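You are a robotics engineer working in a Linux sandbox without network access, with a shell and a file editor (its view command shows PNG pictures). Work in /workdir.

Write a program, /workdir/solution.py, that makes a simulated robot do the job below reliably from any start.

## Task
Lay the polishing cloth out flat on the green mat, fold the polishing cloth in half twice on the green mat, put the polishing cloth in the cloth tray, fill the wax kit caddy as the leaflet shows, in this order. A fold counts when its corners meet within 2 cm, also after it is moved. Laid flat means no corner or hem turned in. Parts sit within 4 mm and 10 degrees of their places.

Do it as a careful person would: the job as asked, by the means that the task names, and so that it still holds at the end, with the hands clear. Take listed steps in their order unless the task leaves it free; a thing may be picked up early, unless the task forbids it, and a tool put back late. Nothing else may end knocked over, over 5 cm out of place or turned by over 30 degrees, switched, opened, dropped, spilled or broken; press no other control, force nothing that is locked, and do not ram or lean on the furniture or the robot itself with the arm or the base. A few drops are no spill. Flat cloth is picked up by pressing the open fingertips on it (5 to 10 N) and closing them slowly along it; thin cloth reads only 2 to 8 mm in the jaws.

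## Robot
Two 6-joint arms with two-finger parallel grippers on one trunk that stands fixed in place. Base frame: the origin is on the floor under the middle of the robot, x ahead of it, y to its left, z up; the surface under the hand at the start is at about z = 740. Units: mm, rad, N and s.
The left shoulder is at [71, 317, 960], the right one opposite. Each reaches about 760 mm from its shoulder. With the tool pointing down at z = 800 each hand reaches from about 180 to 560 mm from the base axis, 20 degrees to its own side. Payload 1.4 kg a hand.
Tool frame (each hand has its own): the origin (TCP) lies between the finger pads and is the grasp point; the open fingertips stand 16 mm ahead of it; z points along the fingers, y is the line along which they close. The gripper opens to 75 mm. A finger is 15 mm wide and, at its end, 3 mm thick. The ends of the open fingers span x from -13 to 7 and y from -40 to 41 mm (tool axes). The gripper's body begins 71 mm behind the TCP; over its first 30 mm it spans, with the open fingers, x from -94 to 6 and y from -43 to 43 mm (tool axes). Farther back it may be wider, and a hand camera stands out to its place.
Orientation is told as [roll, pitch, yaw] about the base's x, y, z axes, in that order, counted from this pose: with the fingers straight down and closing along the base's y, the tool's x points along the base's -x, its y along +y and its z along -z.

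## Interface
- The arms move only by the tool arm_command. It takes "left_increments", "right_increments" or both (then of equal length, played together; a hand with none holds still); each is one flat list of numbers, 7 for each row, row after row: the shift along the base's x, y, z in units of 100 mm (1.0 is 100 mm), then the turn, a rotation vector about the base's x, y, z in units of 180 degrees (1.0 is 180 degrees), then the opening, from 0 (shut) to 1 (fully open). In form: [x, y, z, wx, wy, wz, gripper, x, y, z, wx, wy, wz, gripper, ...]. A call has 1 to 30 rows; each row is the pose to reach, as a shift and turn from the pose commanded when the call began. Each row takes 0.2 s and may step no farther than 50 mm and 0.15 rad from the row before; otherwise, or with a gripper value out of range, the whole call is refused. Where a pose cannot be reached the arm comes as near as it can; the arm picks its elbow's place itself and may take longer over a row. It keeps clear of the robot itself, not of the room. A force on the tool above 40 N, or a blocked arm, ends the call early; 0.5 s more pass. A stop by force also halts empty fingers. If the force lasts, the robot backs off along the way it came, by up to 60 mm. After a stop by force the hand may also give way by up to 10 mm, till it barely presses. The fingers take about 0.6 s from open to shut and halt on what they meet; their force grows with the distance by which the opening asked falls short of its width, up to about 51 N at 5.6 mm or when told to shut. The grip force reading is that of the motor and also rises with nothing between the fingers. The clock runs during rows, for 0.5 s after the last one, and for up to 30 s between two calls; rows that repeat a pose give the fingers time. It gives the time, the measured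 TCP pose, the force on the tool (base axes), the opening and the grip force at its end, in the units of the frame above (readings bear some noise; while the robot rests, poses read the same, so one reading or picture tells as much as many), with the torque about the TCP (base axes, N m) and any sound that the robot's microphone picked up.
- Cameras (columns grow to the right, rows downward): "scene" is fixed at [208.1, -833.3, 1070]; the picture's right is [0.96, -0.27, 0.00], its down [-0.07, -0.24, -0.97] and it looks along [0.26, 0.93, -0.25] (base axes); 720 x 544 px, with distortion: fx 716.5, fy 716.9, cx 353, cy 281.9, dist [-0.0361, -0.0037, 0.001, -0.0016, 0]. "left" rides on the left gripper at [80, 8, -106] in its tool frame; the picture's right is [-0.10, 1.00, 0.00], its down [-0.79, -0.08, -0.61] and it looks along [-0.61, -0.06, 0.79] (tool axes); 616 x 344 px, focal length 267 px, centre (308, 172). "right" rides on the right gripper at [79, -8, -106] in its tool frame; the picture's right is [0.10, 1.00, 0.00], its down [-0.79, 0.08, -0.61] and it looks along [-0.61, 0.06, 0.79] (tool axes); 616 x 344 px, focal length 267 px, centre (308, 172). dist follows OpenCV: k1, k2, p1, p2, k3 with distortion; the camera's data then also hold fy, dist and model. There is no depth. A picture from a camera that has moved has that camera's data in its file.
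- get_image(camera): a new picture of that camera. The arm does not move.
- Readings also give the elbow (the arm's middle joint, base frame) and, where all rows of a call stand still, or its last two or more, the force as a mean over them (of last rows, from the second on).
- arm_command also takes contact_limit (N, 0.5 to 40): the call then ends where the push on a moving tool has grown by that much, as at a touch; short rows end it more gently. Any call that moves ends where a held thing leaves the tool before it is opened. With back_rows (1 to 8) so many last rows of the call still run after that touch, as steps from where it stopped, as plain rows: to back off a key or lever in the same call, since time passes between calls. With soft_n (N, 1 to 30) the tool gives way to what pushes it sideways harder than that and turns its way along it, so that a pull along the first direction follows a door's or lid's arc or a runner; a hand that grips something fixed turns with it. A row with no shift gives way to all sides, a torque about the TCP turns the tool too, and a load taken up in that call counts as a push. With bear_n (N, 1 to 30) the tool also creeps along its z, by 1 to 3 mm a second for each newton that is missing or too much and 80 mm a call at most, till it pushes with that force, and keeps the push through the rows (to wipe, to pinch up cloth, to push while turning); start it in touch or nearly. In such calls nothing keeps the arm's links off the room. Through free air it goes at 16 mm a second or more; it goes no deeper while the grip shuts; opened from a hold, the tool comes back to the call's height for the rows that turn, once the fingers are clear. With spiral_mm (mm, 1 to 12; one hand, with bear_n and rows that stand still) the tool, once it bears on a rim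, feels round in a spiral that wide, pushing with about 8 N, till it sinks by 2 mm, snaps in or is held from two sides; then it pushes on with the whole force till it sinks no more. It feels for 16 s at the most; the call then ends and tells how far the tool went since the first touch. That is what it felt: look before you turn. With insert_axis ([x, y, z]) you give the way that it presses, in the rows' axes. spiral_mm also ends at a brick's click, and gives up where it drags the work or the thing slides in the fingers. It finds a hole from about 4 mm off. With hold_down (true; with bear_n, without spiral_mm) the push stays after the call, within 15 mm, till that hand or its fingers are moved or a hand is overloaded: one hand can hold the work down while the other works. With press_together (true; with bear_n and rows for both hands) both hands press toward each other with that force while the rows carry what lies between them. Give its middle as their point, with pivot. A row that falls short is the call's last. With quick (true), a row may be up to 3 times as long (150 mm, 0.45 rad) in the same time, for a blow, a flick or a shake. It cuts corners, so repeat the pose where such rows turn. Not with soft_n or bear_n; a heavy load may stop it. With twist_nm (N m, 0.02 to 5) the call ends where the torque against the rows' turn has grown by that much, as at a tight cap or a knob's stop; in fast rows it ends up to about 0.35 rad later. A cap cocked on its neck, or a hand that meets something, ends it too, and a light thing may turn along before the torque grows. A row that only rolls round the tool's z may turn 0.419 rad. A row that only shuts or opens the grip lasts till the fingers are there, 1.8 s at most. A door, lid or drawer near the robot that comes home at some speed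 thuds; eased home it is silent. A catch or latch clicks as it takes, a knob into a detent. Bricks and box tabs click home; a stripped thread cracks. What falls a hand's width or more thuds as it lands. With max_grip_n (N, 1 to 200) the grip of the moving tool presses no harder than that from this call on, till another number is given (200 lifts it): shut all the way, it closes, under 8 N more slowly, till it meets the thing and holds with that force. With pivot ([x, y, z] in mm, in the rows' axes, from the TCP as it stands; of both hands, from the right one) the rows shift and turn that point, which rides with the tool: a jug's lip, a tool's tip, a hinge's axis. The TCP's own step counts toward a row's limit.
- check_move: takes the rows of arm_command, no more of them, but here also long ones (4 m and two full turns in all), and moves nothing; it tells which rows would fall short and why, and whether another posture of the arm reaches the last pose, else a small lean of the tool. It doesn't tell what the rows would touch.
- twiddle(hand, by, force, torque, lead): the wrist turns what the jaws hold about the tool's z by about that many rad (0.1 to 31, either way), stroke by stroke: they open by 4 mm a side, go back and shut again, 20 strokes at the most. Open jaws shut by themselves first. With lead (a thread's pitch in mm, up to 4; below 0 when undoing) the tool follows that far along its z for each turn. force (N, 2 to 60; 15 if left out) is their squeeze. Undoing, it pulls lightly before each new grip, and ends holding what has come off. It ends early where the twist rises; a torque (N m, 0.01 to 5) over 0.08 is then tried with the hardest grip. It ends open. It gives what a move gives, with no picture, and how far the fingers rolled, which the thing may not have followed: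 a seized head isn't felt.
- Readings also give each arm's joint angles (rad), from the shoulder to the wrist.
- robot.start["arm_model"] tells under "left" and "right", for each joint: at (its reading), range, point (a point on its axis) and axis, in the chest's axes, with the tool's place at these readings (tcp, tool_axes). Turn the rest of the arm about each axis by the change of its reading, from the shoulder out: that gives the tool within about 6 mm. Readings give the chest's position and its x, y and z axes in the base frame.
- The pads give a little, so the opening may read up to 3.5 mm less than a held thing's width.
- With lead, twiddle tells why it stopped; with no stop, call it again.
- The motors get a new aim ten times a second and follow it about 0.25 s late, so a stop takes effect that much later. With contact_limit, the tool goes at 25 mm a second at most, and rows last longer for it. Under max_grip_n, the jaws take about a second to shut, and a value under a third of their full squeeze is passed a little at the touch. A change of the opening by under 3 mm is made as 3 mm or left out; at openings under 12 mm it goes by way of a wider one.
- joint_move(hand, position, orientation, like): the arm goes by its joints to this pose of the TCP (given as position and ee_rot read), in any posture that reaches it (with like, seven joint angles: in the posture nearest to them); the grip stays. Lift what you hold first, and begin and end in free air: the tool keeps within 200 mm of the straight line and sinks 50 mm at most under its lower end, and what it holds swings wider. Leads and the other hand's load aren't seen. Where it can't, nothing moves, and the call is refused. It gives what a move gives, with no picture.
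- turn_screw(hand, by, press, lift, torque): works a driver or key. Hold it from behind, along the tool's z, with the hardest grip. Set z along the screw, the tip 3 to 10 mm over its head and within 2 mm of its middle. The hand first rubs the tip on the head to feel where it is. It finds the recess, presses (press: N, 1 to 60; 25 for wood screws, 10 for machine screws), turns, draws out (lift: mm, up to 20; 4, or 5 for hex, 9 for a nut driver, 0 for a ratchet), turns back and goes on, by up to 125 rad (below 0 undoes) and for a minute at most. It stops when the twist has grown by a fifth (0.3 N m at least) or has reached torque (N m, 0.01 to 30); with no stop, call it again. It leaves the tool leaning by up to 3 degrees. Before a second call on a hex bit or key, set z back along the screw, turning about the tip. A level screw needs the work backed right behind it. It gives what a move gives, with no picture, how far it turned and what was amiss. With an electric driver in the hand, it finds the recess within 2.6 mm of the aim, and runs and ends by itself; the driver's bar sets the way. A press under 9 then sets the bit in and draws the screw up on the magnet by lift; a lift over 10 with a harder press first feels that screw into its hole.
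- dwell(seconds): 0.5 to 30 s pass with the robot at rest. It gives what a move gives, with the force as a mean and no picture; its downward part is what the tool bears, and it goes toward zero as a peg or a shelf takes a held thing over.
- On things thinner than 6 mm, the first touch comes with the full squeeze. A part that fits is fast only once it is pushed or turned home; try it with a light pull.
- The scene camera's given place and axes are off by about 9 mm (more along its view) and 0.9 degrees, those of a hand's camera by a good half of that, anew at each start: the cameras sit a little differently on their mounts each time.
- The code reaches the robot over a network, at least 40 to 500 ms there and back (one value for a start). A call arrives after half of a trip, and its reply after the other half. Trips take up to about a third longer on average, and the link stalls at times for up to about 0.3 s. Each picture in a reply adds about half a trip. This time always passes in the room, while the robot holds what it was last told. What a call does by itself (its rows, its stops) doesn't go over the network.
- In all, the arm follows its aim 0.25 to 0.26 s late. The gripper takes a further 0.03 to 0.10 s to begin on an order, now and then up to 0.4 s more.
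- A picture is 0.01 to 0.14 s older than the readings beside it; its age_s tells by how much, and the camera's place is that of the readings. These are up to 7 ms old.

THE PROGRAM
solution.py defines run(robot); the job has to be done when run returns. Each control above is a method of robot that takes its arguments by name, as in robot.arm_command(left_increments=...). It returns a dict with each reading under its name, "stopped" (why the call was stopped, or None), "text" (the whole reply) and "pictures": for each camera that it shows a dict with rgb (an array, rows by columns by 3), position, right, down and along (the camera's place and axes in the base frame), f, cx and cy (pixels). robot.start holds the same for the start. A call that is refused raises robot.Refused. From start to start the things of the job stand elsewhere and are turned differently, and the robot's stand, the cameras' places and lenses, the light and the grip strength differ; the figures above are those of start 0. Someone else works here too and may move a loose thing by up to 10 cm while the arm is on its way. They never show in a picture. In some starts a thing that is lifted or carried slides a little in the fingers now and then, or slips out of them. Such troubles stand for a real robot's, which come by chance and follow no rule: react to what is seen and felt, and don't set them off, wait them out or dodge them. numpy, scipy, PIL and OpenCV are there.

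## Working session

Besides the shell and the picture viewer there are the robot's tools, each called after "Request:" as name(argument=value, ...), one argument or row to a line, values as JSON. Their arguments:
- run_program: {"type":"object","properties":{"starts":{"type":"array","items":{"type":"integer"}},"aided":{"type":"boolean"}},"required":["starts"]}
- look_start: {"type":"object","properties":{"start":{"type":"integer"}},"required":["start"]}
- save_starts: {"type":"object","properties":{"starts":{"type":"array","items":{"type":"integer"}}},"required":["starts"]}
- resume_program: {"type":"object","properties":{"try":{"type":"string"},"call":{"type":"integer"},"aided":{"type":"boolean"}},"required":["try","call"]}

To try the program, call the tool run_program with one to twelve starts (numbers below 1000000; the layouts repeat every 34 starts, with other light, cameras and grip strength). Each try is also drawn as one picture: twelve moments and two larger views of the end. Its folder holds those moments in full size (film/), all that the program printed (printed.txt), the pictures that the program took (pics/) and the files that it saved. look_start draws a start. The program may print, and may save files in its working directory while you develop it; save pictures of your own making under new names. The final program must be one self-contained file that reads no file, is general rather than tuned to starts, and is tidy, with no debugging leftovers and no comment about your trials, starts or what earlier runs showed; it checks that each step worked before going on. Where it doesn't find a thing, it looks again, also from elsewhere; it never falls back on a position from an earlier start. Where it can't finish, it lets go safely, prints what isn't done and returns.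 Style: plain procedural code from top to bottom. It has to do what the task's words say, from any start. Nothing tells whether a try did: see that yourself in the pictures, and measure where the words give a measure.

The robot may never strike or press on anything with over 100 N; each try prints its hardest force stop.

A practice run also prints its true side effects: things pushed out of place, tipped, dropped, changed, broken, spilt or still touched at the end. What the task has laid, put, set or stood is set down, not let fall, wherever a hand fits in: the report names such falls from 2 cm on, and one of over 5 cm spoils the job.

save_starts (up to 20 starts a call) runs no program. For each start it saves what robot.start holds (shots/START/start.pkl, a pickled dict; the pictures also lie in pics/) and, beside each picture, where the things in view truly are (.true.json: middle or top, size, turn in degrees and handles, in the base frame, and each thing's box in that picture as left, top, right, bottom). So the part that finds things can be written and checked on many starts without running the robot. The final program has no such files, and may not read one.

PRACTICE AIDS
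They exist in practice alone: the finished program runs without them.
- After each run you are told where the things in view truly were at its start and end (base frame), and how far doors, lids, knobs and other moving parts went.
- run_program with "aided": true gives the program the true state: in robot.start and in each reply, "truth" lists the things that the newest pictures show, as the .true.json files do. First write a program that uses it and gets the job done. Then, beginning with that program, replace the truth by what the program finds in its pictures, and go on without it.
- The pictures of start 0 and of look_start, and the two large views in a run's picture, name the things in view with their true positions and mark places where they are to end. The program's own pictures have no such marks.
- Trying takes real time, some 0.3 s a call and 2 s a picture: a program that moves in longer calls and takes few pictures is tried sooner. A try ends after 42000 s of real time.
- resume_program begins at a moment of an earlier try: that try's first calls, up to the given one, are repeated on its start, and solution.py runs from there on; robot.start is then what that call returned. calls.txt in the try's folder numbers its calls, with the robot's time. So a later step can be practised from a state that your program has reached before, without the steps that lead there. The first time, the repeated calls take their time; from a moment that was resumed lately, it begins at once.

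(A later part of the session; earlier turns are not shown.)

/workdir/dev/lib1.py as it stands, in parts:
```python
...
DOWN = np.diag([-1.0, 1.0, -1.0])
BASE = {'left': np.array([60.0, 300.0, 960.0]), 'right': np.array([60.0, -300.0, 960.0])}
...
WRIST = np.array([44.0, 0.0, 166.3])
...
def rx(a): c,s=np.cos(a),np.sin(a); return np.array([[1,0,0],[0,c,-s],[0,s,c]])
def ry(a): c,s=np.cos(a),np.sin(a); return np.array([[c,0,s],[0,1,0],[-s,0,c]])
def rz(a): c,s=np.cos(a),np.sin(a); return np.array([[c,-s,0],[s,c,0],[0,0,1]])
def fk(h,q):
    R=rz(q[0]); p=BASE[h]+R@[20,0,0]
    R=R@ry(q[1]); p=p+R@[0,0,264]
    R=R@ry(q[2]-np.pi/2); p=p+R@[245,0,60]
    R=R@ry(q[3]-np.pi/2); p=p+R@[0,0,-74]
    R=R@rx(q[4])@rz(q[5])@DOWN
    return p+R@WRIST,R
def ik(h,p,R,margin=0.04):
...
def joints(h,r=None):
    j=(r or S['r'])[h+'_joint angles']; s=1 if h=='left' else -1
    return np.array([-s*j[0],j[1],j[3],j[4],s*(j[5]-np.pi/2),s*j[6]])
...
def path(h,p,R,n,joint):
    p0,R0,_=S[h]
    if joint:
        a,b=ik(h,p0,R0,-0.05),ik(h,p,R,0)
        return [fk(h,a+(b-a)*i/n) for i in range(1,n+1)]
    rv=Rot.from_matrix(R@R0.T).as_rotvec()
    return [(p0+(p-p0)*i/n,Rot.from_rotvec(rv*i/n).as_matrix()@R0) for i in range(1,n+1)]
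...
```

View /workdir/view/m.png

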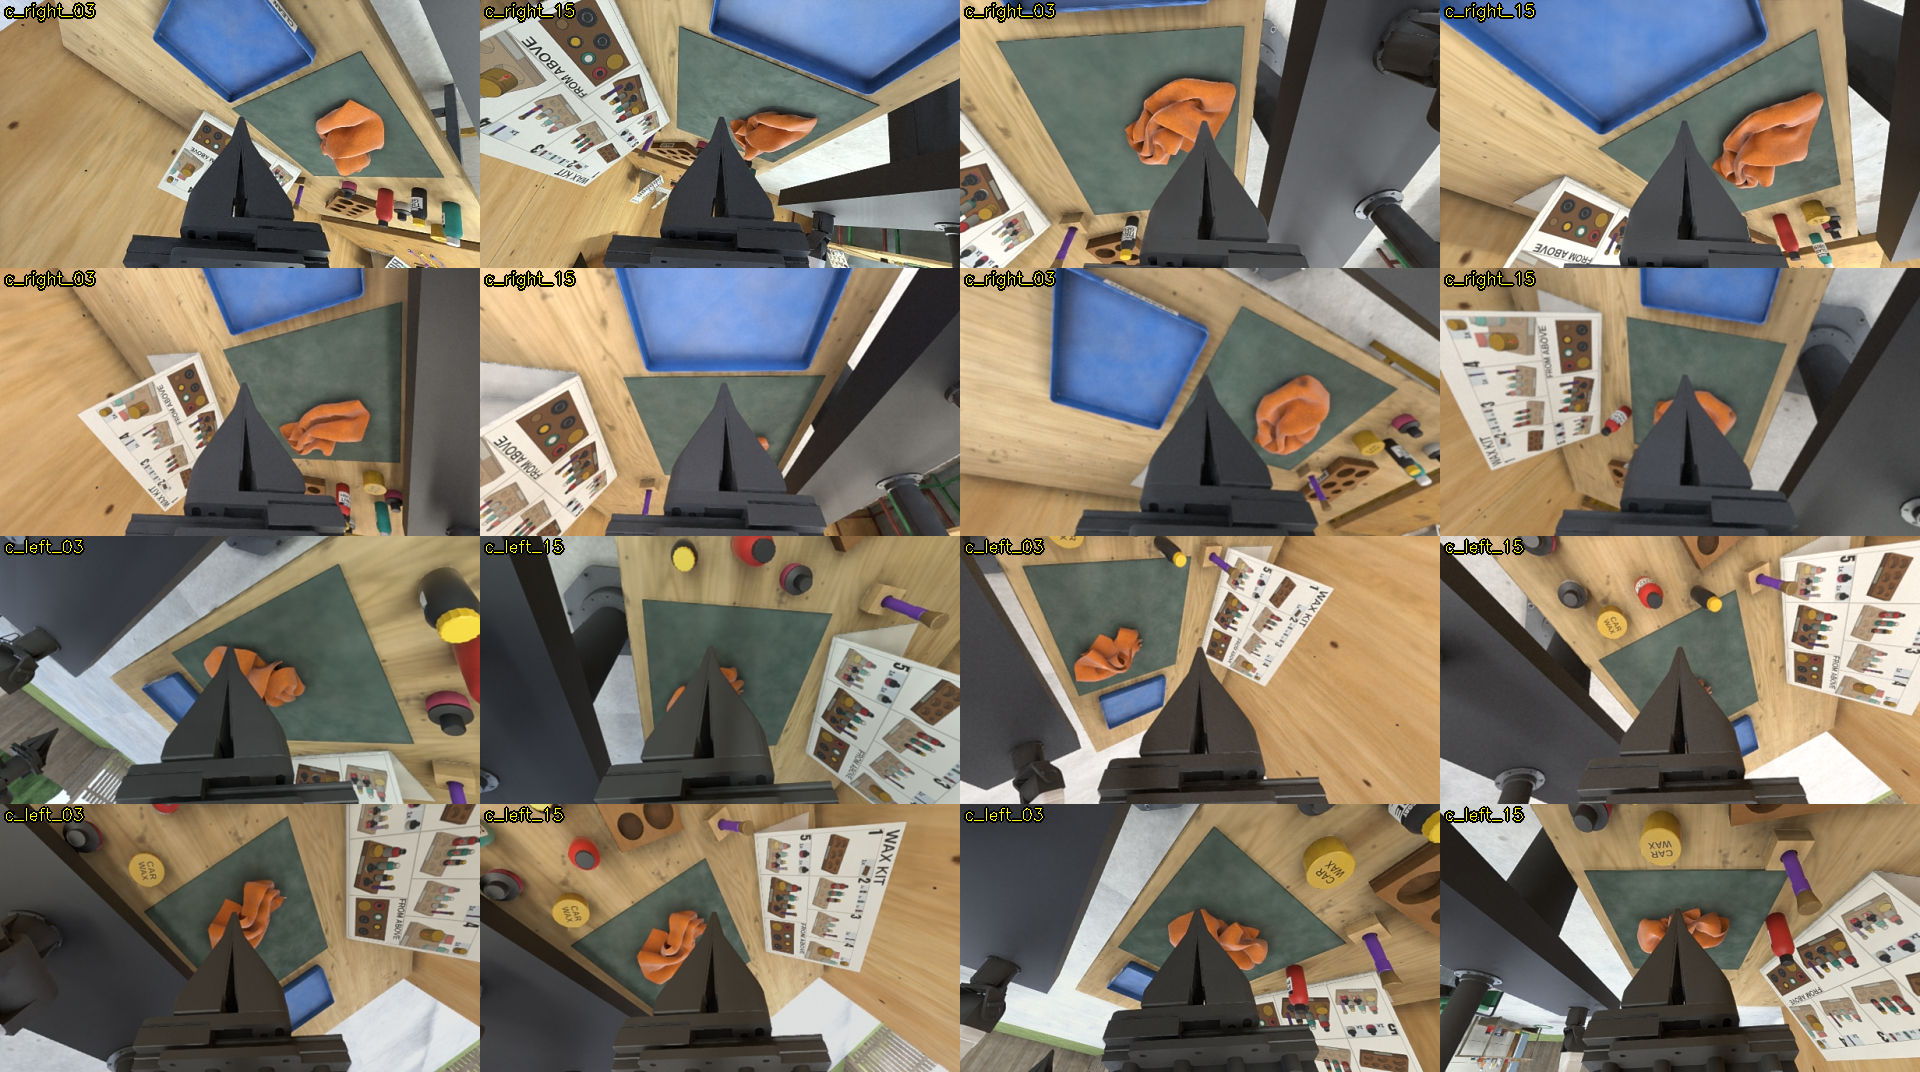

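```bash
cd /workdir && cat > dev/cal1.py <<'E'
import sys,glob; sys.path.insert(0,'/workdir/dev')
from lib1 import *
from scipy.optimize import least_squares
from scipy.ndimage import map_coordinates
def mat_edge_points(rgb):
    im=cv2.GaussianBlur(rgb.astype(np.float32),(0,0),0.8)+4
    r,g,b=im[...,0],im[...,1],im[...,2]
    m=((g>r*1.04)&(g>b*0.98)&(g<170)&(g>35)&(g<r*1.7)).astype(np.uint8)
    m=cv2.morphologyEx(m,cv2.MORPH_OPEN,np.ones((3,3)))
    n,lab,st,_=cv2.connectedComponentsWithStats(m)
    m=np.isin(lab,[i for i in range(1,n) if st[i,4]>500]).astype(np.uint8)
    sm=cv2.GaussianBlur(m.astype(np.float32),(0,0),2.5)
    gx,gy=cv2.Sobel(sm,cv2.CV_32F,1,0),cv2.Sobel(sm,cv2.CV_32F,0,1)
    pts=np.vstack([c[:,0] for c in cv2.findContours(m,cv2.RETR_EXTERNAL,cv2.CHAIN_APPROX_NONE)[0]])
    pts=pts[(pts[:,0]>6)&(pts[:,0]<rgb.shape[1]-7)&(pts[:,1]>6)&(pts[:,1]<rgb.shape[0]-7)][::2]
    nrm=-np.c_[gx[pts[:,1],pts[:,0]],gy[pts[:,1],pts[:,0]]]; nrm/=np.linalg.norm(nrm,axis=1,keepdims=True)+1e-9
    t=np.arange(-3,6.01,0.25)
    xy=pts[:,None]+t[None,:,None]*nrm[:,None]
    prof=np.stack([map_coordinates(im[...,k],[xy[...,1],xy[...,0]],order=1) for k in range(3)],-1)
    out=prof[:,-3:].mean(1)
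    ok=(out[:,0]>out[:,1]*1.03)&(out[:,0]<out[:,1]*1.42)&(out[:,1]>out[:,2]*1.15)&(out[:,0]>prof[:,0,0]*1.4)
    d=np.diff(prof[...,0]+prof[...,1],axis=1); k=np.argmax(d,1)
    w=np.clip(d-0.5*d.max(1,keepdims=True),0,None); tt=(w*(t[1:]-0.125)).sum(1)/(w.sum(1)+1e-9)
    return (pts+tt[:,None]*nrm)[ok],nrm[ok]
def cam_of(pic): return np.array(pic['position'],float),Rot.from_matrix(np.array([pic['right'],pic['down'],pic['along']]).T).as_matrix()
def lines(c,R,mat):
    C=mat+np.array([[180,210,0],[-180,210,0],[-180,-210,0],[180,-210,0.]])
    N=[]
    for i in range(4):
        a,b=C[i].copy(),C[(i+1)%4].copy(); o=(a+b)/2-mat
        if (c-a)@o>0: a[2]=b[2]=740
        n=R.T@np.cross(a-c,b-c); n/=np.hypot(n[0],n[1])
        if n@(R.T@(mat-c))>0: n=-n
        N.append(n)
    return np.array(N)
def fit(pic,mat,off=0.0):
    pts,nrm=mat_edge_points(pic['rgb']); c0,R0=cam_of(pic)
    ray=np.c_[(pts+off-[pic['cx'],pic['cy']])/pic['f'],np.ones(len(pts))]
    x=np.zeros(6)
    def P(x): return c0+x[:3],Rot.from_rotvec(x[3:]).as_matrix()@R0
    for gate in (40,20,8,3,1.5):
        N=lines(*P(x),mat); d=np.abs(ray@N.T)*pic['f']+1000*(nrm@N[:,:2].T<0.9)
        k=d.argmin(1); ok=d.min(1)<gate
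        def res(x): return np.r_[np.sum(ray[ok]*lines(*P(x),mat)[k[ok]],1)*pic['f'],x[:3]/50,x[3:]/0.2]
        s=least_squares(res,x,loss='soft_l1',f_scale=gate/4,x_scale=[1,1,1,.003,.003,.003]); x=s.x
    return x,np.bincount(k[ok],minlength=4),np.std(s.fun[:-6]),ray[ok],k[ok]
if __name__=='__main__':
    D={}
    for s in (0,4,6,9):
        mat=np.array([t for t in json.load(open(f'/workdir/shots/{s}/pics/000_scene.true.json'))['things'] if t['name']=='green mat'][0]['top'])
        for h in ('right','left'):
            for f in sorted(glob.glob(f'/workdir/runs/004_start{s}/c_{h}_*.pkl')):
                d=pickle.load(open(f,'rb')); x,cnt,sd,ray,k=fit(d['pic'],mat)
                q=joints(h,d['r']); c0,R0=cam_of(d['pic']); p,R=fk(h,q)
                dR=Rot.from_rotvec(x[3:]).as_matrix(); dp=c0+x[:3]+dR@(p-c0)-p
                if cnt.min()>=10 and sd<0.6:
                    D.setdefault((s,h),[]).append(dict(q=q,x=x,c0=c0,R0=R0,ray=ray,k=k,mat=mat,r=d['r'],f=d['pic']['f'],cmd=d['cmd'][h]))
                    if s in (0,) : print(s,h,np.degrees(q).round(),'cam',x[:3],'tcp',dp,'rot(tool)',np.degrees(R.T@x[3:]),cnt,'%.2f'%sd)
    pickle.dump(D,open('/workdir/view/cal.pkl','wb')); print({k:len(v) for k,v in D.items()})
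E
python3 dev/cal1.py
```

```text
0 right [ 36.  -1. 107.  67.   9. -43.] cam [-14.6   9.    3.1] tcp [-10.    3.    5.8] rot(tool) [ 1.8 -2.8  1.1] [ 81 142  62  54] 0.13
0 right [ 50.  -7. 128.  43.  -9. -26.] cam [-15.2   3.7  -0.2] tcp [-9.9 -1.1  4.2] rot(tool) [ 2.2 -2.3  1.7] [ 72 128  74  34] 0.16
0 right [ 46.  -7. 117.  58. -17.  -9.] cam [-16.8   2.7   0.3] tcp [-11.   -0.9   5.5] rot(tool) [ 2.6 -1.9  1.8] [89 95 69 28] 0.18
0 right [ 30. -34. 129.  58. -13.  14.] cam [-16.5  -0.8   2. ] tcp [-11.2  -5.    7.1] rot(tool) [ 3.  -1.5  1.7] [68 77 79 43] 0.12
0 right [ 17. -25. 127.  59.   3.  19.] cam [-14.7  -1.7   3.2] tcp [-9.1 -6.8  5.5] rot(tool) [ 3.2 -1.   1.3] [55 61 71 23] 0.15
0 right [ 27.   1. 100.  77.   3.  21.] cam [-13.4  -2.3   7.8] tcp [-6.1 -7.1  8.3] rot(tool) [ 3.5 -0.6  1.6] [40 72 77 26] 0.12
0 right [24. -8. 95. 78.  1. 21.] cam [-15.6  -1.6   5.3] tcp [-9.3 -5.9  7.2] rot(tool) [ 3.2 -0.8  1.3] [65 75 76 25] 0.11
0 right [ 43.  12.  70.  78. -26.  37.] cam [-15.9  -2.7   4.8] tcp [-8.4 -4.7  9.5] rot(tool) [3.2 0.1 2.2] [ 61 108 119  58] 0.16
0 right [ 23.  19.  69.  76. -12.  33.] cam [-16.2  -0.1   6. ] tcp [-9.6 -4.1  9.1] rot(tool) [ 3.3 -0.4  1.6] [ 96 113 128  65] 0.13
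0 right [ 21. -13.  88.  74.   3.  55.] cam [-13.8  -7.5   5.9] tcp [ -7.  -10.2   8. ] rot(tool) [3.  0.5 1.3] [ 56  78 100  64] 0.12
0 right [ 16.  -7. 104.  63.   7.  53.] cam [-12.3  -7.    8. ] tcp [ -5.8 -10.4   8.2] rot(tool) [3.1 0.6 1. ] [ 38  74 106  41] 0.13
0 right [  8.  16. 102.  40.  25.  71.] cam [-10.3  -9.5   6.3] tcp [ -4.3 -11.9   4.3] rot(tool) [2.5 1.5 0.8] [28 66 32 58] 0.10
0 right [ 23.  18. 102.  47.   9.  50.] cam [-11.   -7.3   7.2] tcp [ -3.7 -10.2   6.6] rot(tool) [3.3 0.6 1.2] [ 26  91 161  57] 0.21
0 right [ 9. 23. 88. 62. 13. 67.] cam [-10.2  -7.4   9.5] tcp [ -3.7 -10.9   7.1] rot(tool) [2.9 1.4 1.1] [17 65 62 36] 0.12
0 right [ 4. 31. 82. 70. 22. 86.] cam [ -5.8 -10.1   9.6] tcp [ -0.6 -12.5   5. ] rot(tool) [2.5 2.1 0.7] [12 49 20 54] 0.12
0 right [ 2. 33. 71. 67. 32. 97.] cam [ -5.8 -11.3   6.2] tcp [ -1.  -12.4   2.7] rot(tool) [1.5 2.  0.6] [20 66 25 62] 0.12
0 right [12. 32. 62. 69.  3. 73.] cam [-12.6  -8.    9. ] tcp [ -5.3 -10.7   8.7] rot(tool) [2.8 1.2 1.5] [ 22  67 129  17] 0.18
0 right [22. -1. 99. 57.  2. 89.] cam [ -7.9 -10.5  10.3] tcp [ -0.5 -10.8  10.6] rot(tool) [2.2 1.7 1.5] [15 44 91 72] 0.13
0 right [ 13. -12. 133.  43.  23.  75.] cam [ -7.  -12.6   7.6] tcp [ -0.9 -14.2   5.2] rot(tool) [2.5 1.6 0.7] [18 46 23 68] 0.10
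0 right [ 15.  -6. 120.  39.   9.  52.] cam [-12.6  -8.2   5.8] tcp [ -6.  -11.7   6.7] rot(tool) [3.  0.6 1.3] [ 37  77 131  33] 0.14
0 right [ 18.   3. 114.  54.  37. -23.] cam [-13.    2.5   6.4] tcp [-9.5 -3.6  4.8] rot(tool) [ 2.6 -2.   0.6] [ 74 119 104  23] 0.17
0 right [ 39.   6. 119.  38.  16. -43.] cam [-13.3   5.4   2.7] tcp [-8.8 -0.4  4.4] rot(tool) [ 1.7 -2.6  1. ] [ 84 169  99  35] 0.14
0 left [ 33.   5. 106.  75. -21. -35.] cam [-2.7  7.3 -0.8] tcp [-0.3 12.1 -0.6] rot(tool) [-2.6 -1.4  0.1] [ 83 121  73  52] 0.14
0 left [ 33.  -0. 109.  79. -20. -50.] cam [-0.6  6.6 -1.3] tcp [ 1.7 10.3 -1.8] rot(tool) [-2.6 -0.7  0.4] [83 90 47 24] 0.11
0 left [ 16. -14. 122.  67. -16. -36.] cam [-0.9  4.   0.8] tcp [2.4 7.6 1.8] rot(tool) [-2.4 -1.1  0. ] [ 87 106  66  35] 0.08
0 left [  6.   1. 114.  81. -25. -41.] cam [-0.4  2.1 -4.9] tcp [ 3.8  5.  -5.8] rot(tool) [-2.9 -1.2  0.5] [112 104  18  78] 0.09
0 left [ 10.  10. 100.  79. -11. -33.] cam [-0.   2.6 -3.1] tcp [ 4.2  5.7 -2.5] rot(tool) [-2.5 -1.5  0.2] [102 100  58  18] 0.09
0 left [ 27. -10. 120.  56. -12. -73.] cam [-0.5  3.   5.6] tcp [2.8 6.4 5.9] rot(tool) [-2.4  0.2 -0.2] [91 81 57 15] 0.17
0 left [ 24. -29. 120.  56. -10. -84.] cam [-3.8  1.5  7.4] tcp [0.1 4.4 9.4] rot(tool) [-2.5  0.4 -0.4] [99 93 47 13] 0.10
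0 left [ 33. -27. 125.  57. -27. -94.] cam [-2.6  2.2  8.6] tcp [0.5 4.8 8.6] rot(tool) [-2.1  0.8  0.2] [106  86  46  39] 0.08
0 left [ 34.  -7. 108.  70. -17. -95.] cam [-2.2  3.8  5.7] tcp [1.5 7.  4.8] rot(tool) [-2.3  0.8 -0.1] [94 70 16 33] 0.22
0 left [ 16.   2.  85.  75. -19. -97.] cam [-2.5 -0.2  7.1] tcp [1.6 1.7 6.5] rot(tool) [-2.2  1.   0.1] [122  80  32  75] 0.09
0 left [ -0.  -2.  89.  67.   2. -79.] cam [-4.6 -1.1  6. ] tcp [0.9 0.6 8. ] rot(tool) [-2.7  0.3 -0.8] [121  99  32  43] 0.08
0 left [-11.  -6. 102.  81.   9. -82.] cam [-1.6 -3.8  3.8] tcp [ 4.6 -3.   3.3] rot(tool) [-2.6  0.6 -1. ] [117  44  40 100] 0.08
0 left [ 10.  14.  78.  75.  -7. -76.] cam [-1.6 -0.3  5.1] tcp [3.  2.3 5.3] rot(tool) [-2.7  0.3 -0.2] [127  97  47  40] 0.09
0 left [ -7. -17. 106.  81. -16.  11.] cam [-2.5  2.2 -2.3] tcp [1.1 5.6 0.5] rot(tool) [-1.4 -2.3  0.1] [ 89 143  77  62] 0.12
{(0, 'right'): 22, (0, 'left'): 14, (4, 'right'): 22, (4, 'left'): 16, (6, 'right'): 19, (6, 'left'): 15, (9, 'right'): 17, (9, 'left'): 16}
```

```bash
cd /workdir && cat > dev/cal2.py <<'E'
import sys,glob; sys.path.insert(0,'/workdir/dev')
from cal1 import *
np.set_printoptions(precision=2,suppress=True)
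D=pickle.load(open('/workdir/view/cal.pkl','rb'))
def chain(h,q):
    P=[];A=[];C=[]
    R=rz(q[0]); P.append(BASE[h]);A.append(np.array([0,0,1.])); p=BASE[h]+R@[20,0,0]; C.append(p)
    P.append(p);A.append(R[:,1]);R=R@ry(q[1]); C.append(p+R@[0,0,132]); p=p+R@[0,0,264]
    P.append(p);A.append(R[:,1]);R=R@ry(q[2]-np.pi/2); C.append(p+R@[122,0,54]);p=p+R@[245,0,60]
    P.append(p);A.append(R[:,1]);R=R@ry(q[3]-np.pi/2); C.append(p+R@[30,0,-50]);p=p+R@[0,0,-74]
    P.append(p);A.append(R[:,0]);R=R@rx(q[4]);C.append(p)
    P.append(p);A.append(R[:,2]);R=R@rz(q[5])@DOWN;C.append(p+R@[5,0,70])
    M=[0.15,1.47,0.98,0.47,0.4,0.7]
    return np.array([sum(np.cross(C[j]-P[i],[0,0,-9.81e-3*M[j]])@A[i] for j in range(i,6)) for i in range(6)])
def model(h,v,x,use):
    q=v['q']; tau=v['tau']
    dq=np.radians(x[:6]+x[12:18]*tau*use[0]+x[18:24]*np.tanh(tau/0.05)*use[1]+x[24:30]*use[2]*v['dir'])
    p0,R0=fk(h,q); p,R=fk(h,q+dq)
    Rc=R@R0.T
    c=p+Rc@(v['c0']-p0)+R@x[6:9]+x[30:33]*use[3]
    return c,Rot.from_rotvec(R@np.radians(x[9:12])).as_matrix()@Rc@v['R0']
for (s,h),V in D.items():
    for v in V:
        v['tau']=chain(h,v['q']); qc=ik(h,v['cmd'][0],v['cmd'][1],-1); v['dir']=np.tanh((qc-v['q'])/0.004)
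    for use in ([0,0,0,0],[1,0,0,0],[1,1,0,0],[1,1,1,0],[1,1,1,1]):
        def res(x):
            out=[]
            for v in V:
                N=lines(*model(h,v,x,use),v['mat']); out.append(np.sum(v['ray'][::4]*N[v['k'][::4]],1)*v['f'])
            return np.r_[np.concatenate(out),x[:6]/2,x[6:9]/3,x[9:12]/0.5,x[12:18]/.5,x[18:30]/.5,x[30:]/5]
        r=least_squares(res,np.zeros(33)); x=r.x
        print(s,h,use,'rms %.2f'%np.std(r.fun[:-33]))
        if use in ([1,1,1,0],): print('  off',x[:6],'cam',x[6:12],'\n  k',x[12:18],'bl',x[18:24],'dir',x[24:30],'base',x[30:])
E
python3 dev/cal2.py
```

```text
0 right [0, 0, 0, 0] rms 0.75
0 right [1, 0, 0, 0] rms 0.66
0 right [1, 1, 0, 0] rms 0.62
0 right [1, 1, 1, 0] rms 0.50
  off [ 0.71 -0.86  0.69 -1.91 -1.83 -2.12] cam [10.27  3.07 -9.12  1.19 -0.14 -0.09] 
  k [-0.    0.07 -0.03  0.22 -0.14  0.01] bl [-0.   -0.05  0.04  0.52  0.16  0.15] dir [-0.14 -0.04 -0.   -0.01 -0.02 -0.03] base [0. 0. 0.]
0 right [1, 1, 1, 1] rms 0.46
0 left [0, 0, 0, 0] rms 0.84
0 left [1, 0, 0, 0] rms 0.71
0 left [1, 1, 0, 0] rms 0.61
0 left [1, 1, 1, 0] rms 0.58
  off [-0.07 -1.39  3.93 -2.92  0.8   0.34] cam [ 0.03  2.55 -4.71 -0.65 -0.33 -0.16] 
  k [-0.    0.06 -0.4   0.6  -0.06  0.05] bl [ 0.   -0.09  0.25  0.1   0.09  1.02] dir [-0.08 -0.09 -0.08  0.02  0.01 -0.02] base [0. 0. 0.]
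0 left [1, 1, 1, 1] rms 0.31
4 right [0, 0, 0, 0] rms 1.11
4 right [1, 0, 0, 0] rms 0.89
4 right [1, 1, 0, 0] rms 0.87
4 right [1, 1, 1, 0] rms 0.75
  off [-0.58 -0.37 -2.16  1.77  1.06 -0.18] cam [ 4.18 -5.88 10.56 -0.58  0.02  0.25] 
  k [ 0.    0.04  0.33  0.42 -1.43 -0.05] bl [ 0.   -0.02 -0.14  0.02 -0.05 -1.05] dir [-0.15  0.03 -0.01  0.01 -0.14 -0.11] base [0. 0. 0.]
4 right [1, 1, 1, 1] rms 0.38
4 left [0, 0, 0, 0] rms 0.86
4 left [1, 0, 0, 0] rms 0.64
4 left [1, 1, 0, 0] rms 0.59
4 left [1, 1, 1, 0] rms 0.45
  off [ 0.04 -1.61  1.34 -2.73 -1.42  2.18] cam [ 2.93 -2.93 -9.97 -0.25 -0.03  0.02] 
  k [-0.    0.11  0.05  0.14 -0.32  0.04] bl [-0.   -0.1   0.08 -0.12  0.09  0.72] dir [-0.13 -0.02  0.01  0.   -0.12  0.02] base [0. 0. 0.]
4 left [1, 1, 1, 1] rms 0.34
6 right [0, 0, 0, 0] rms 0.58
6 right [1, 0, 0, 0] rms 0.53
6 right [1, 1, 0, 0] rms 0.46
6 right [1, 1, 1, 0] rms 0.32
  off [ 0.89 -0.29  0.76 -1.35 -2.21 -0.95] cam [ 6.25  0.72 -2.84 -0.03 -0.72  0.04] 
  k [ 0.    0.01 -0.17  0.22 -0.07  0.04] bl [-0.    0.17  0.05  0.09  0.05  0.9 ] dir [-0.18  0.    0.02 -0.05 -0.07 -0.08] base [0. 0. 0.]
6 right [1, 1, 1, 1] rms 0.27
6 left [0, 0, 0, 0] rms 0.60
6 left [1, 0, 0, 0] rms 0.48
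6 left [1, 1, 0, 0] rms 0.45
6 left [1, 1, 1, 0] rms 0.38
  off [-0.12 -0.83  0.16 -1.32  0.14  0.98] cam [ 3.35  2.55 -9.33 -0.11 -0.73 -0.23] 
  k [-0.    0.08  0.04  0.22  0.14  0.04] bl [-0.   -0.05  0.01 -0.07  0.11  0.65] dir [-0.12 -0.04 -0.02 -0.01 -0.07 -0.04] base [0. 0. 0.]
6 left [1, 1, 1, 1] rms 0.28
9 right [0, 0, 0, 0] rms 1.06
9 right [1, 0, 0, 0] rms 0.96
9 right [1, 1, 0, 0] rms 0.92
9 right [1, 1, 1, 0] rms 0.79
  off [-0.49 -0.01 -1.98  1.63 -0.77 -4.11] cam [-0.97 -2.36  5.61 -0.18 -1.11  0.36] 
  k [-0.    0.05  0.19  0.33 -0.13  0.04] bl [ 0.   -0.   -0.12  0.14  0.03  0.93] dir [-0.09 -0.12  0.02 -0.04 -0.08 -0.01] base [0. 0. 0.]
9 right [1, 1, 1, 1] rms 0.43
9 left [0, 0, 0, 0] rms 0.81
9 left [1, 0, 0, 0] rms 0.68
9 left [1, 1, 0, 0] rms 0.58
9 left [1, 1, 1, 0] rms 0.43
  off [-0.06  0.67 -1.98  1.89  0.81  2.31] cam [ 0.4   1.57 -5.02 -0.64 -0.45 -0.24] 
  k [ 0.    0.01  0.09  0.59 -1.66  0.03] bl [-0.    0.04 -0.12  0.09  0.3   0.51] dir [-0.15 -0.1  -0.01 -0.09 -0.08 -0.11] base [0. 0. 0.]
9 left [1, 1, 1, 1] rms 0.31
```

```bash
cd /workdir && cat > dev/cal3.py <<'E'
import sys,glob; sys.path.insert(0,'/workdir/dev')
from cal1 import *
np.set_printoptions(precision=2,suppress=True)
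D=pickle.load(open('/workdir/view/cal.pkl','rb'))
src=open('/workdir/dev/cal2.py').read(); exec(src[src.index('def chain'):src.index('def model')])
G={'off':(6,2),'camt':(3,5),'camr':(3,.5),'k':(6,.5),'bl':(6,.5),'dir':(6,.3),'base':(3,5),'baser':(2,.5),'f':(1,2),'pp':(2,3),'k1':(1,2),'gain':(6,1),'len':(4,2),'fy':(1,1)}
def fk2(h,q,L):
    R=rz(q[0]); p=BASE[h]+R@[20+L[0],0,0]
    R=R@ry(q[1]); p=p+R@[0,0,264+L[1]]
    R=R@ry(q[2]-np.pi/2); p=p+R@[245+L[2],0,60]
    R=R@ry(q[3]-np.pi/2); p=p+R@[0,0,-74+L[3]]
    R=R@rx(q[4])@rz(q[5])@DOWN
    return p+R@WRIST,R
def unpack(x,use):
    o={k:np.zeros(n) for k,(n,s) in G.items()}; i=0
    for k in use: n,s=G[k]; o[k]=x[i:i+n]*s; i+=n
    return o
def model(h,v,o):
    q=v['q']; tau=v['tau']
    dq=np.radians(o['off']+o['k']*tau+o['bl']*np.tanh(tau/0.05)+o['dir']*v['dir']+o['gain']*(q-[0,0,1.7,1,0,0]))
    p0,R0=v['fk']; p,R=fk2(h,q+dq,o['len'])
    Rb=Rot.from_rotvec(np.radians([*o['baser'],0])).as_matrix()
    p=BASE[h]+Rb@(p-BASE[h]); R=Rb@R
    Rc=R@R0.T
    c=p+Rc@(v['c0']-p0)+R@o['camt']+o['base']
    return c,Rot.from_rotvec(R@np.radians(o['camr'])).as_matrix()@Rc@v['R0']
def solve(h,V,use):
    def res(x):
        out=[];o=unpack(x,use)
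        for v in V:
            ray=v['ray'][::6].copy(); ray[:,:2]+=o['pp']/267; ray[:,:2]*=(1+o['f']/100+o['k1']/100*np.sum(ray[:,:2]**2,1,keepdims=True)); ray[:,1]*=1+o['fy']/100
            N=lines(*model(h,v,o),v['mat']); out.append(np.sum(ray*N[v['k'][::6]],1)*v['f'])
        return np.r_[np.concatenate(out),x]
    n=sum(G[k][0] for k in use)
    r=least_squares(res,np.zeros(n),method='lm'); return unpack(r.x,use),np.std(r.fun[:-n])
if __name__=='__main__':
  for (s,h),V in D.items():
    for v in V:
        v['tau']=chain(h,v['q']); qc=ik(h,v['cmd'][0],v['cmd'][1],-1); v['dir']=np.tanh((qc-v['q'])/0.004); v['fk']=fk(h,v['q'])
    b=['off','camt','camr']
    print(s,h,' '.join('%s %.2f'%('+'.join(e),solve(h,V,b+e)[1]) for e in ([],['base'],['f'],['pp'],['k1'],['len'],['gain'],['dir'],['bl'],['k'],['baser'])))
    o,r=solve(h,V,list(G)); print('   all %.2f'%r,' '.join(f'{k}{v}' for k,v in o.items()))
E
python3 dev/cal3.py
```

```text
0 right  0.75 base 0.69 f 0.73 pp 0.74 k1 0.74 len 0.63 gain 0.64 dir 0.61 bl 0.72 k 0.66 baser 0.71
   all 0.32 off[ 0.53  1.28 -1.22 -1.4  -1.79 -1.86] camt[ 9.11  0.53 -5.61] camr[0.84 0.05 0.1 ] k[ 0.   -0.11  0.14 -0.36 -0.38  0.01] bl[ 0.    0.08 -0.08  0.61  0.15  0.28] dir[-0.16 -0.02 -0.01 -0.02 -0.05 -0.04] base[-5.44  1.33 -3.41] baser[-0.22 -0.76] f[0.56] pp[0.49 1.26] k1[0.26] gain[-0.25  0.74 -0.39 -0.65 -0.22 -0.01] len[-0.89  1.17 -0.38  0.63] fy[-0.09]
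0 left  0.83 base 0.50 f 0.82 pp 0.82 k1 0.81 len 0.75 gain 0.65 dir 0.78 bl 0.69 k 0.70 baser 0.70
   all 0.24 off[-0.25 -0.47 -1.56 -1.27  1.11  0.56] camt[-4.48  3.32 -2.14] camr[-0.5   0.06 -0.13] k[ 0.    0.08  0.24 -0.12  0.03  0.01] bl[ 0.   -0.03 -0.1   0.07 -0.05  0.24] dir[-0.23 -0.16 -0.08 -0.01 -0.06 -0.11] base[-8.42 -0.5  -2.28] baser[-0.13 -0.36] f[0.08] pp[0.89 0.05] k1[-0.15] gain[ 0.25 -0.27  0.08 -0.06 -0.04  0.1 ] len[ 0.34 -0.7   0.34 -0.77] fy[0.35]
4 right  1.11 base 0.54 f 1.10 pp 1.00 k1 1.08 len 0.94 gain 0.79 dir 0.96 bl 0.97 k 0.90 baser 1.00
   all 0.34 off[-0.24 -0.2   0.61  1.07  1.11 -0.29] camt[ 2.97 -2.59 -0.05] camr[0.24 0.08 0.08] k[ 0.   -0.06  0.12  0.5  -0.06  0.  ] bl[ 0.   -0.01  0.04  0.14  0.14  0.04] dir[-0.15  0.   -0.01 -0.01 -0.05 -0.07] base[10.01 -1.39 -2.91] baser[-0.11 -0.14] f[0.09] pp[ 0.7  -0.58] k1[0.43] gain[-0.17  1.18  0.12  0.53  0.51 -0.06] len[ 1.77  0.31 -0.16 -0.53] fy[0.41]
4 left  0.87 base 0.57 f 0.85 pp 0.87 k1 0.85 len 0.55 gain 0.63 dir 0.67 bl 0.80 k 0.64 baser 0.80
   all 0.23 off[ 0.52 -0.81 -0.32 -2.31 -1.46  1.87] camt[ 1.75  0.19 -2.88] camr[ 0.09 -0.15 -0.13] k[0.   0.11 0.14 0.13 0.15 0.03] bl[ 0.   -0.05 -0.02 -0.13  0.12  0.64] dir[-0.1  -0.03  0.01  0.01 -0.04 -0.04] base[-8.57 -0.07 -1.64] baser[ 0.18 -0.67] f[0.55] pp[-0.4   0.33] k1[0.52] gain[ 0.02 -0.18  0.12  0.13  0.14 -0.01] len[-0.49 -0.24  0.58  0.02] fy[-0.2]
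6 right  0.58 base 0.51 f 0.57 pp 0.58 k1 0.58 len 0.52 gain 0.54 dir 0.46 bl 0.49 k 0.52 baser 0.57
   all 0.21 off[ 0.6   0.26 -0.21 -1.46 -2.12 -0.49] camt[ 4.73 -1.79 -2.06] camr[-0.21 -0.59  0.06] k[ 0.    0.01 -0.    0.13  0.02  0.02] bl[ 0.    0.07 -0.01  0.15 -0.01  0.33] dir[-0.13  0.    0.01 -0.04 -0.04 -0.03] base[-6.78 -0.26 -0.27] baser[ 0.2  -0.63] f[-0.14] pp[ 0.37 -0.04] k1[0.03] gain[-0.45  0.2   0.09  0.   -0.48 -0.27] len[ 1.47  0.26  0.08 -1.26] fy[-0.07]
6 left  0.60 base 0.52 f 0.59 pp 0.57 k1 0.57 len 0.44 gain 0.48 dir 0.47 bl 0.49 k 0.49 baser 0.57
   all 0.16 off[ 0.01  0.38 -0.89 -1.33  0.12  1.21] camt[ 0.84  3.29 -1.84] camr[ 0.19 -0.42 -0.14] k[ 0.    0.03  0.12  0.09 -0.03  0.01] bl[ 0.    0.02 -0.06 -0.07  0.18  0.13] dir[-0.18 -0.06 -0.03 -0.03 -0.11 -0.02] base[-7.88  1.39  0.74] baser[ 0.01 -0.77] f[0.63] pp[0.98 1.61] k1[0.29] gain[ 0.08 -0.05 -0.18 -0.16  0.5   0.09] len[0.11 0.08 0.31 0.2 ] fy[-0.21]
9 right  1.06 base 0.70 f 1.06 pp 1.02 k1 1.06 len 0.99 gain 0.90 dir 0.92 bl 0.98 k 0.97 baser 0.77
   all 0.31 off[ 0.18  0.23 -0.59  1.75 -0.5  -4.6 ] camt[-1.12 -1.59  0.51] camr[-0.05 -0.71  0.34] k[ 0.    0.1  -0.04  0.39  0.02  0.03] bl[ 0.    0.01 -0.04  0.05  0.02  0.59] dir[-0.11 -0.02 -0.03 -0.07 -0.1  -0.05] base[ 2.73 -3.4  -1.57] baser[-0.1 -1. ] f[-0.23] pp[ 0.77 -0.72] k1[-0.15] gain[-0.27 -0.12  0.29  0.02 -0.18 -0.02] len[ 0.98 -0.71  1.64 -0.12] fy[0.05]
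9 left  0.81 base 0.56 f 0.80 pp 0.80 k1 0.79 len 0.68 gain 0.65 dir 0.75 bl 0.67 k 0.68 baser 0.69
   all 0.27 off[-0.25  0.47 -1.1   1.19  0.79  2.49] camt[ 2.69  0.79 -3.89] camr[-0.59 -0.19 -0.16] k[ 0.    0.02  0.11  0.54 -0.08  0.02] bl[ 0.    0.03 -0.07  0.07  0.32  0.28] dir[-0.13 -0.09 -0.03 -0.09 -0.09 -0.12] base[ 3.45 -1.1   1.88] baser[ 0.33 -0.04] f[0.45] pp[0.38 2.73] k1[-0.09] gain[-0.23 -0.11 -0.1   0.04  0.69 -0.02] len[-0.08 -0.25  0.6   1.22] fy[-0.19]
```

```bash
cd /workdir && cat > dev/fric.py <<'E'
import sys,glob; sys.path.insert(0,'/workdir/dev')
from lib1 import *
src=open('/workdir/dev/cal2.py').read(); exec(src[src.index('def chain'):src.index('def model')])
np.set_printoptions(precision=2,suppress=True)
for s in (0,4,6,9):
  for h in ('right','left'):
    Q=[];C=[]
    for f in sorted(glob.glob(f'/workdir/runs/004_start{s}/c_{h}_*.pkl')):
        d=pickle.load(open(f,'rb')); Q.append(joints(h,d['r'])); C.append(ik(h,d['cmd'][h][0],d['cmd'][h][1],-1))
    Q=np.degrees(Q);C=np.degrees(C); T=np.array([chain(h,np.radians(q)) for q in Q])[1:]
    e=(Q-C)[1:]; dirn=np.sign(C[1:]-C[:-1]); big=np.abs(C[1:]-C[:-1])>2
    out=[]
    for j in range(6):
        A=np.c_[dirn[:,j],np.ones(len(e))][big[:,j]]; x=np.linalg.lstsq(A,e[big[:,j],j],rcond=None)[0]
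        out.append('%.2f%+.2f(%.2f)'%(x[0],x[1],np.std(A@x-e[big[:,j],j])))
    print(s,h,' '.join(out))
E
python3 dev/fric.py
python3 - <<'E'
import cv2, numpy as np,glob
a=cv2.imread('/workdir/shots/3/pics/000_scene.png')[0:310,380:720]
b=cv2.imread('/workdir/shots/2/pics/000_scene.png')[0:310,340:680]
c=cv2.imread('/workdir/shots/27/pics/000_scene.png')[30:340,380:720]
top=cv2.resize(np.hstack([a,b,c]),None,fx=1.8,fy=1.8,interpolation=cv2.INTER_CUBIC)
top=(255*(top/255.)**0.6).astype(np.uint8)
d=cv2.imread('/workdir/runs/003_start0/a1.png')[120:344,90:500]
e=cv2.imread('/workdir/runs/003_start0/a6.png')[120:344,90:500]
bot=np.hstack([d,e]); bot=cv2.resize(bot,(top.shape[1],int(bot.shape[0]*top.shape[1]/bot.shape[1])),interpolation=cv2.INTER_CUBIC)
bot=(255*(bot/255.)**0.6).astype(np.uint8)
cv2.imwrite('/workdir/view/m.png',np.vstack([top,bot]))
E
```

```text
0 right -0.17-0.01(0.26) -0.53-0.02(0.34) -0.61+0.11(0.34) -0.50-0.01(0.25) -0.42-0.03(0.20) -0.42+0.04(0.29)
0 left -0.21-0.00(0.20) -0.42-0.11(0.22) -0.59+0.20(0.27) -0.40-0.09(0.20) -0.44-0.01(0.16) -0.48+0.07(0.22)
4 right -0.20+0.01(0.29) -0.42-0.07(0.33) -0.44+0.14(0.26) -0.34+0.01(0.24) -0.38-0.07(0.21) -0.40-0.06(0.32)
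4 left -0.12-0.11(0.33) -0.41-0.15(0.33) -0.66+0.13(0.45) -0.29+0.07(0.31) -0.47+0.08(0.17) -0.41+0.14(0.34)
6 right -0.27+0.05(0.23) -0.39+0.06(0.26) -0.57+0.11(0.28) -0.47-0.02(0.19) -0.42-0.06(0.13) -0.46-0.14(0.27)
6 left -0.35+0.07(0.28) -0.40+0.10(0.22) -0.61+0.03(0.25) -0.41-0.11(0.21) -0.59-0.11(0.21) -0.22-0.00(0.30)
9 right -0.27-0.00(0.38) -0.38-0.13(0.34) -0.74+0.10(0.33) -0.37-0.03(0.36) -0.60+0.01(0.26) -0.29-0.06(0.38)
9 left -0.21+0.04(0.24) -0.46+0.08(0.23) -0.45-0.16(0.46) -0.50+0.12(0.30) -0.40-0.15(0.22) -0.40-0.18(0.30)
```

View /workdir/view/m.png

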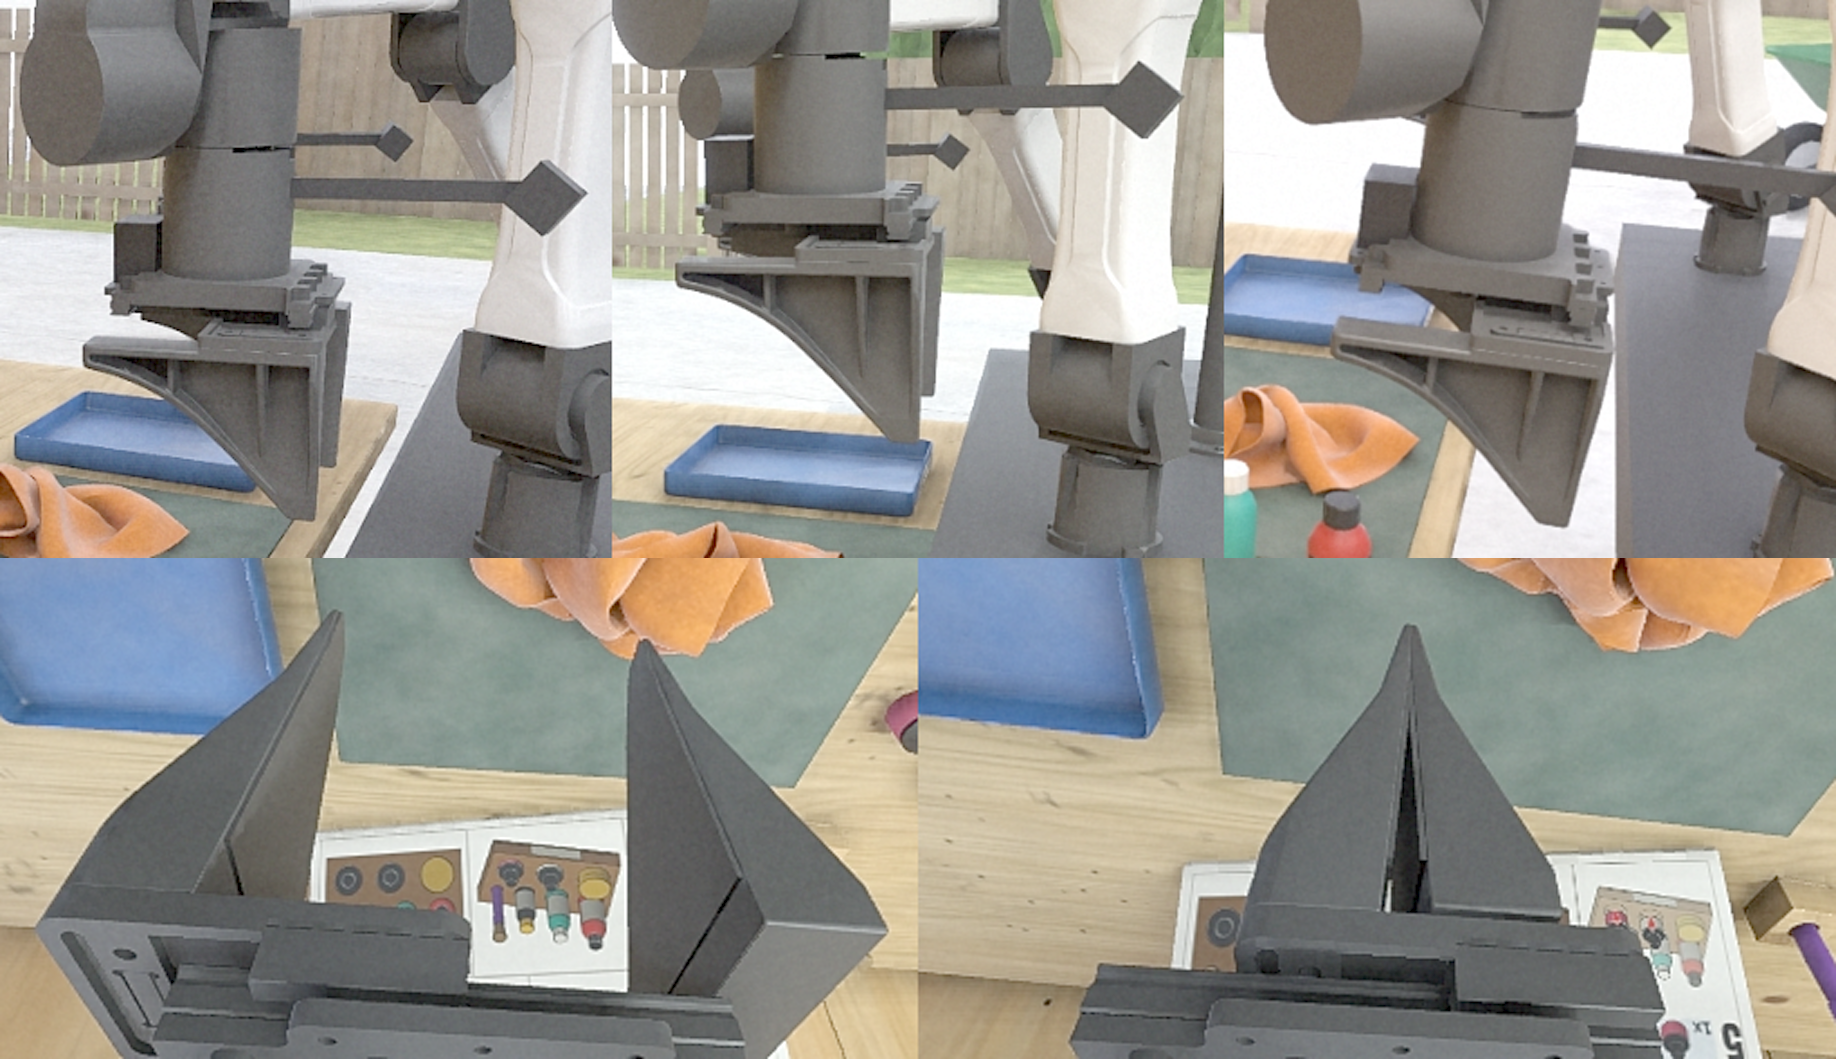

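```bash
cd /workdir
cat > dev/tips.py <<'E'
import sys,glob; sys.path.insert(0,'/workdir/dev')
from lib1 import *
np.set_printoptions(precision=4,suppress=True)
for h in BASE:
    T=[];M=[]
    for s in range(34):
        d=pickle.load(open(f'/workdir/shots/{s}/start.pkl','rb')); pic=d['pictures'][h]
        p,R=fk(h,joints(h,d)); Rc=np.array([pic['right'],pic['down'],pic['along']]).T
        T.append(R.T@(pic['position']-np.array(d[h+'_position']))); M.append(Rot.from_matrix(R.T@Rc).as_rotvec())
    print(h,np.mean(T,0),np.std(T,0),np.mean(M,0),np.std(M,0), set((pickle.load(open(f'/workdir/shots/{s}/start.pkl','rb'))['pictures'][h]['f']) for s in range(34)))
ims=[cv2.resize(cv2.imread(f'/workdir/shots/{s}/pics/000_right.png')[115:195,205:415],None,fx=2.2,fy=2.2,interpolation=cv2.INTER_CUBIC) for s in range(24)]
cv2.imwrite('/workdir/view/m.png',np.vstack([np.hstack(ims[k:k+4]) for k in range(0,24,4)]))
E
python3 dev/tips.py
```

```text
left [  79.5032    7.872  -104.7721] [0.5374 0.496  0.3532] [-0.4964 -0.5475  1.6013] [0.0014 0.001  0.0012] {267.4}
right [  79.586    -7.8041 -106.1644] [0.5958 0.5388 0.1487] [-0.5339 -0.4839  1.4151] [0.0012 0.001  0.0014] {267.4}
```

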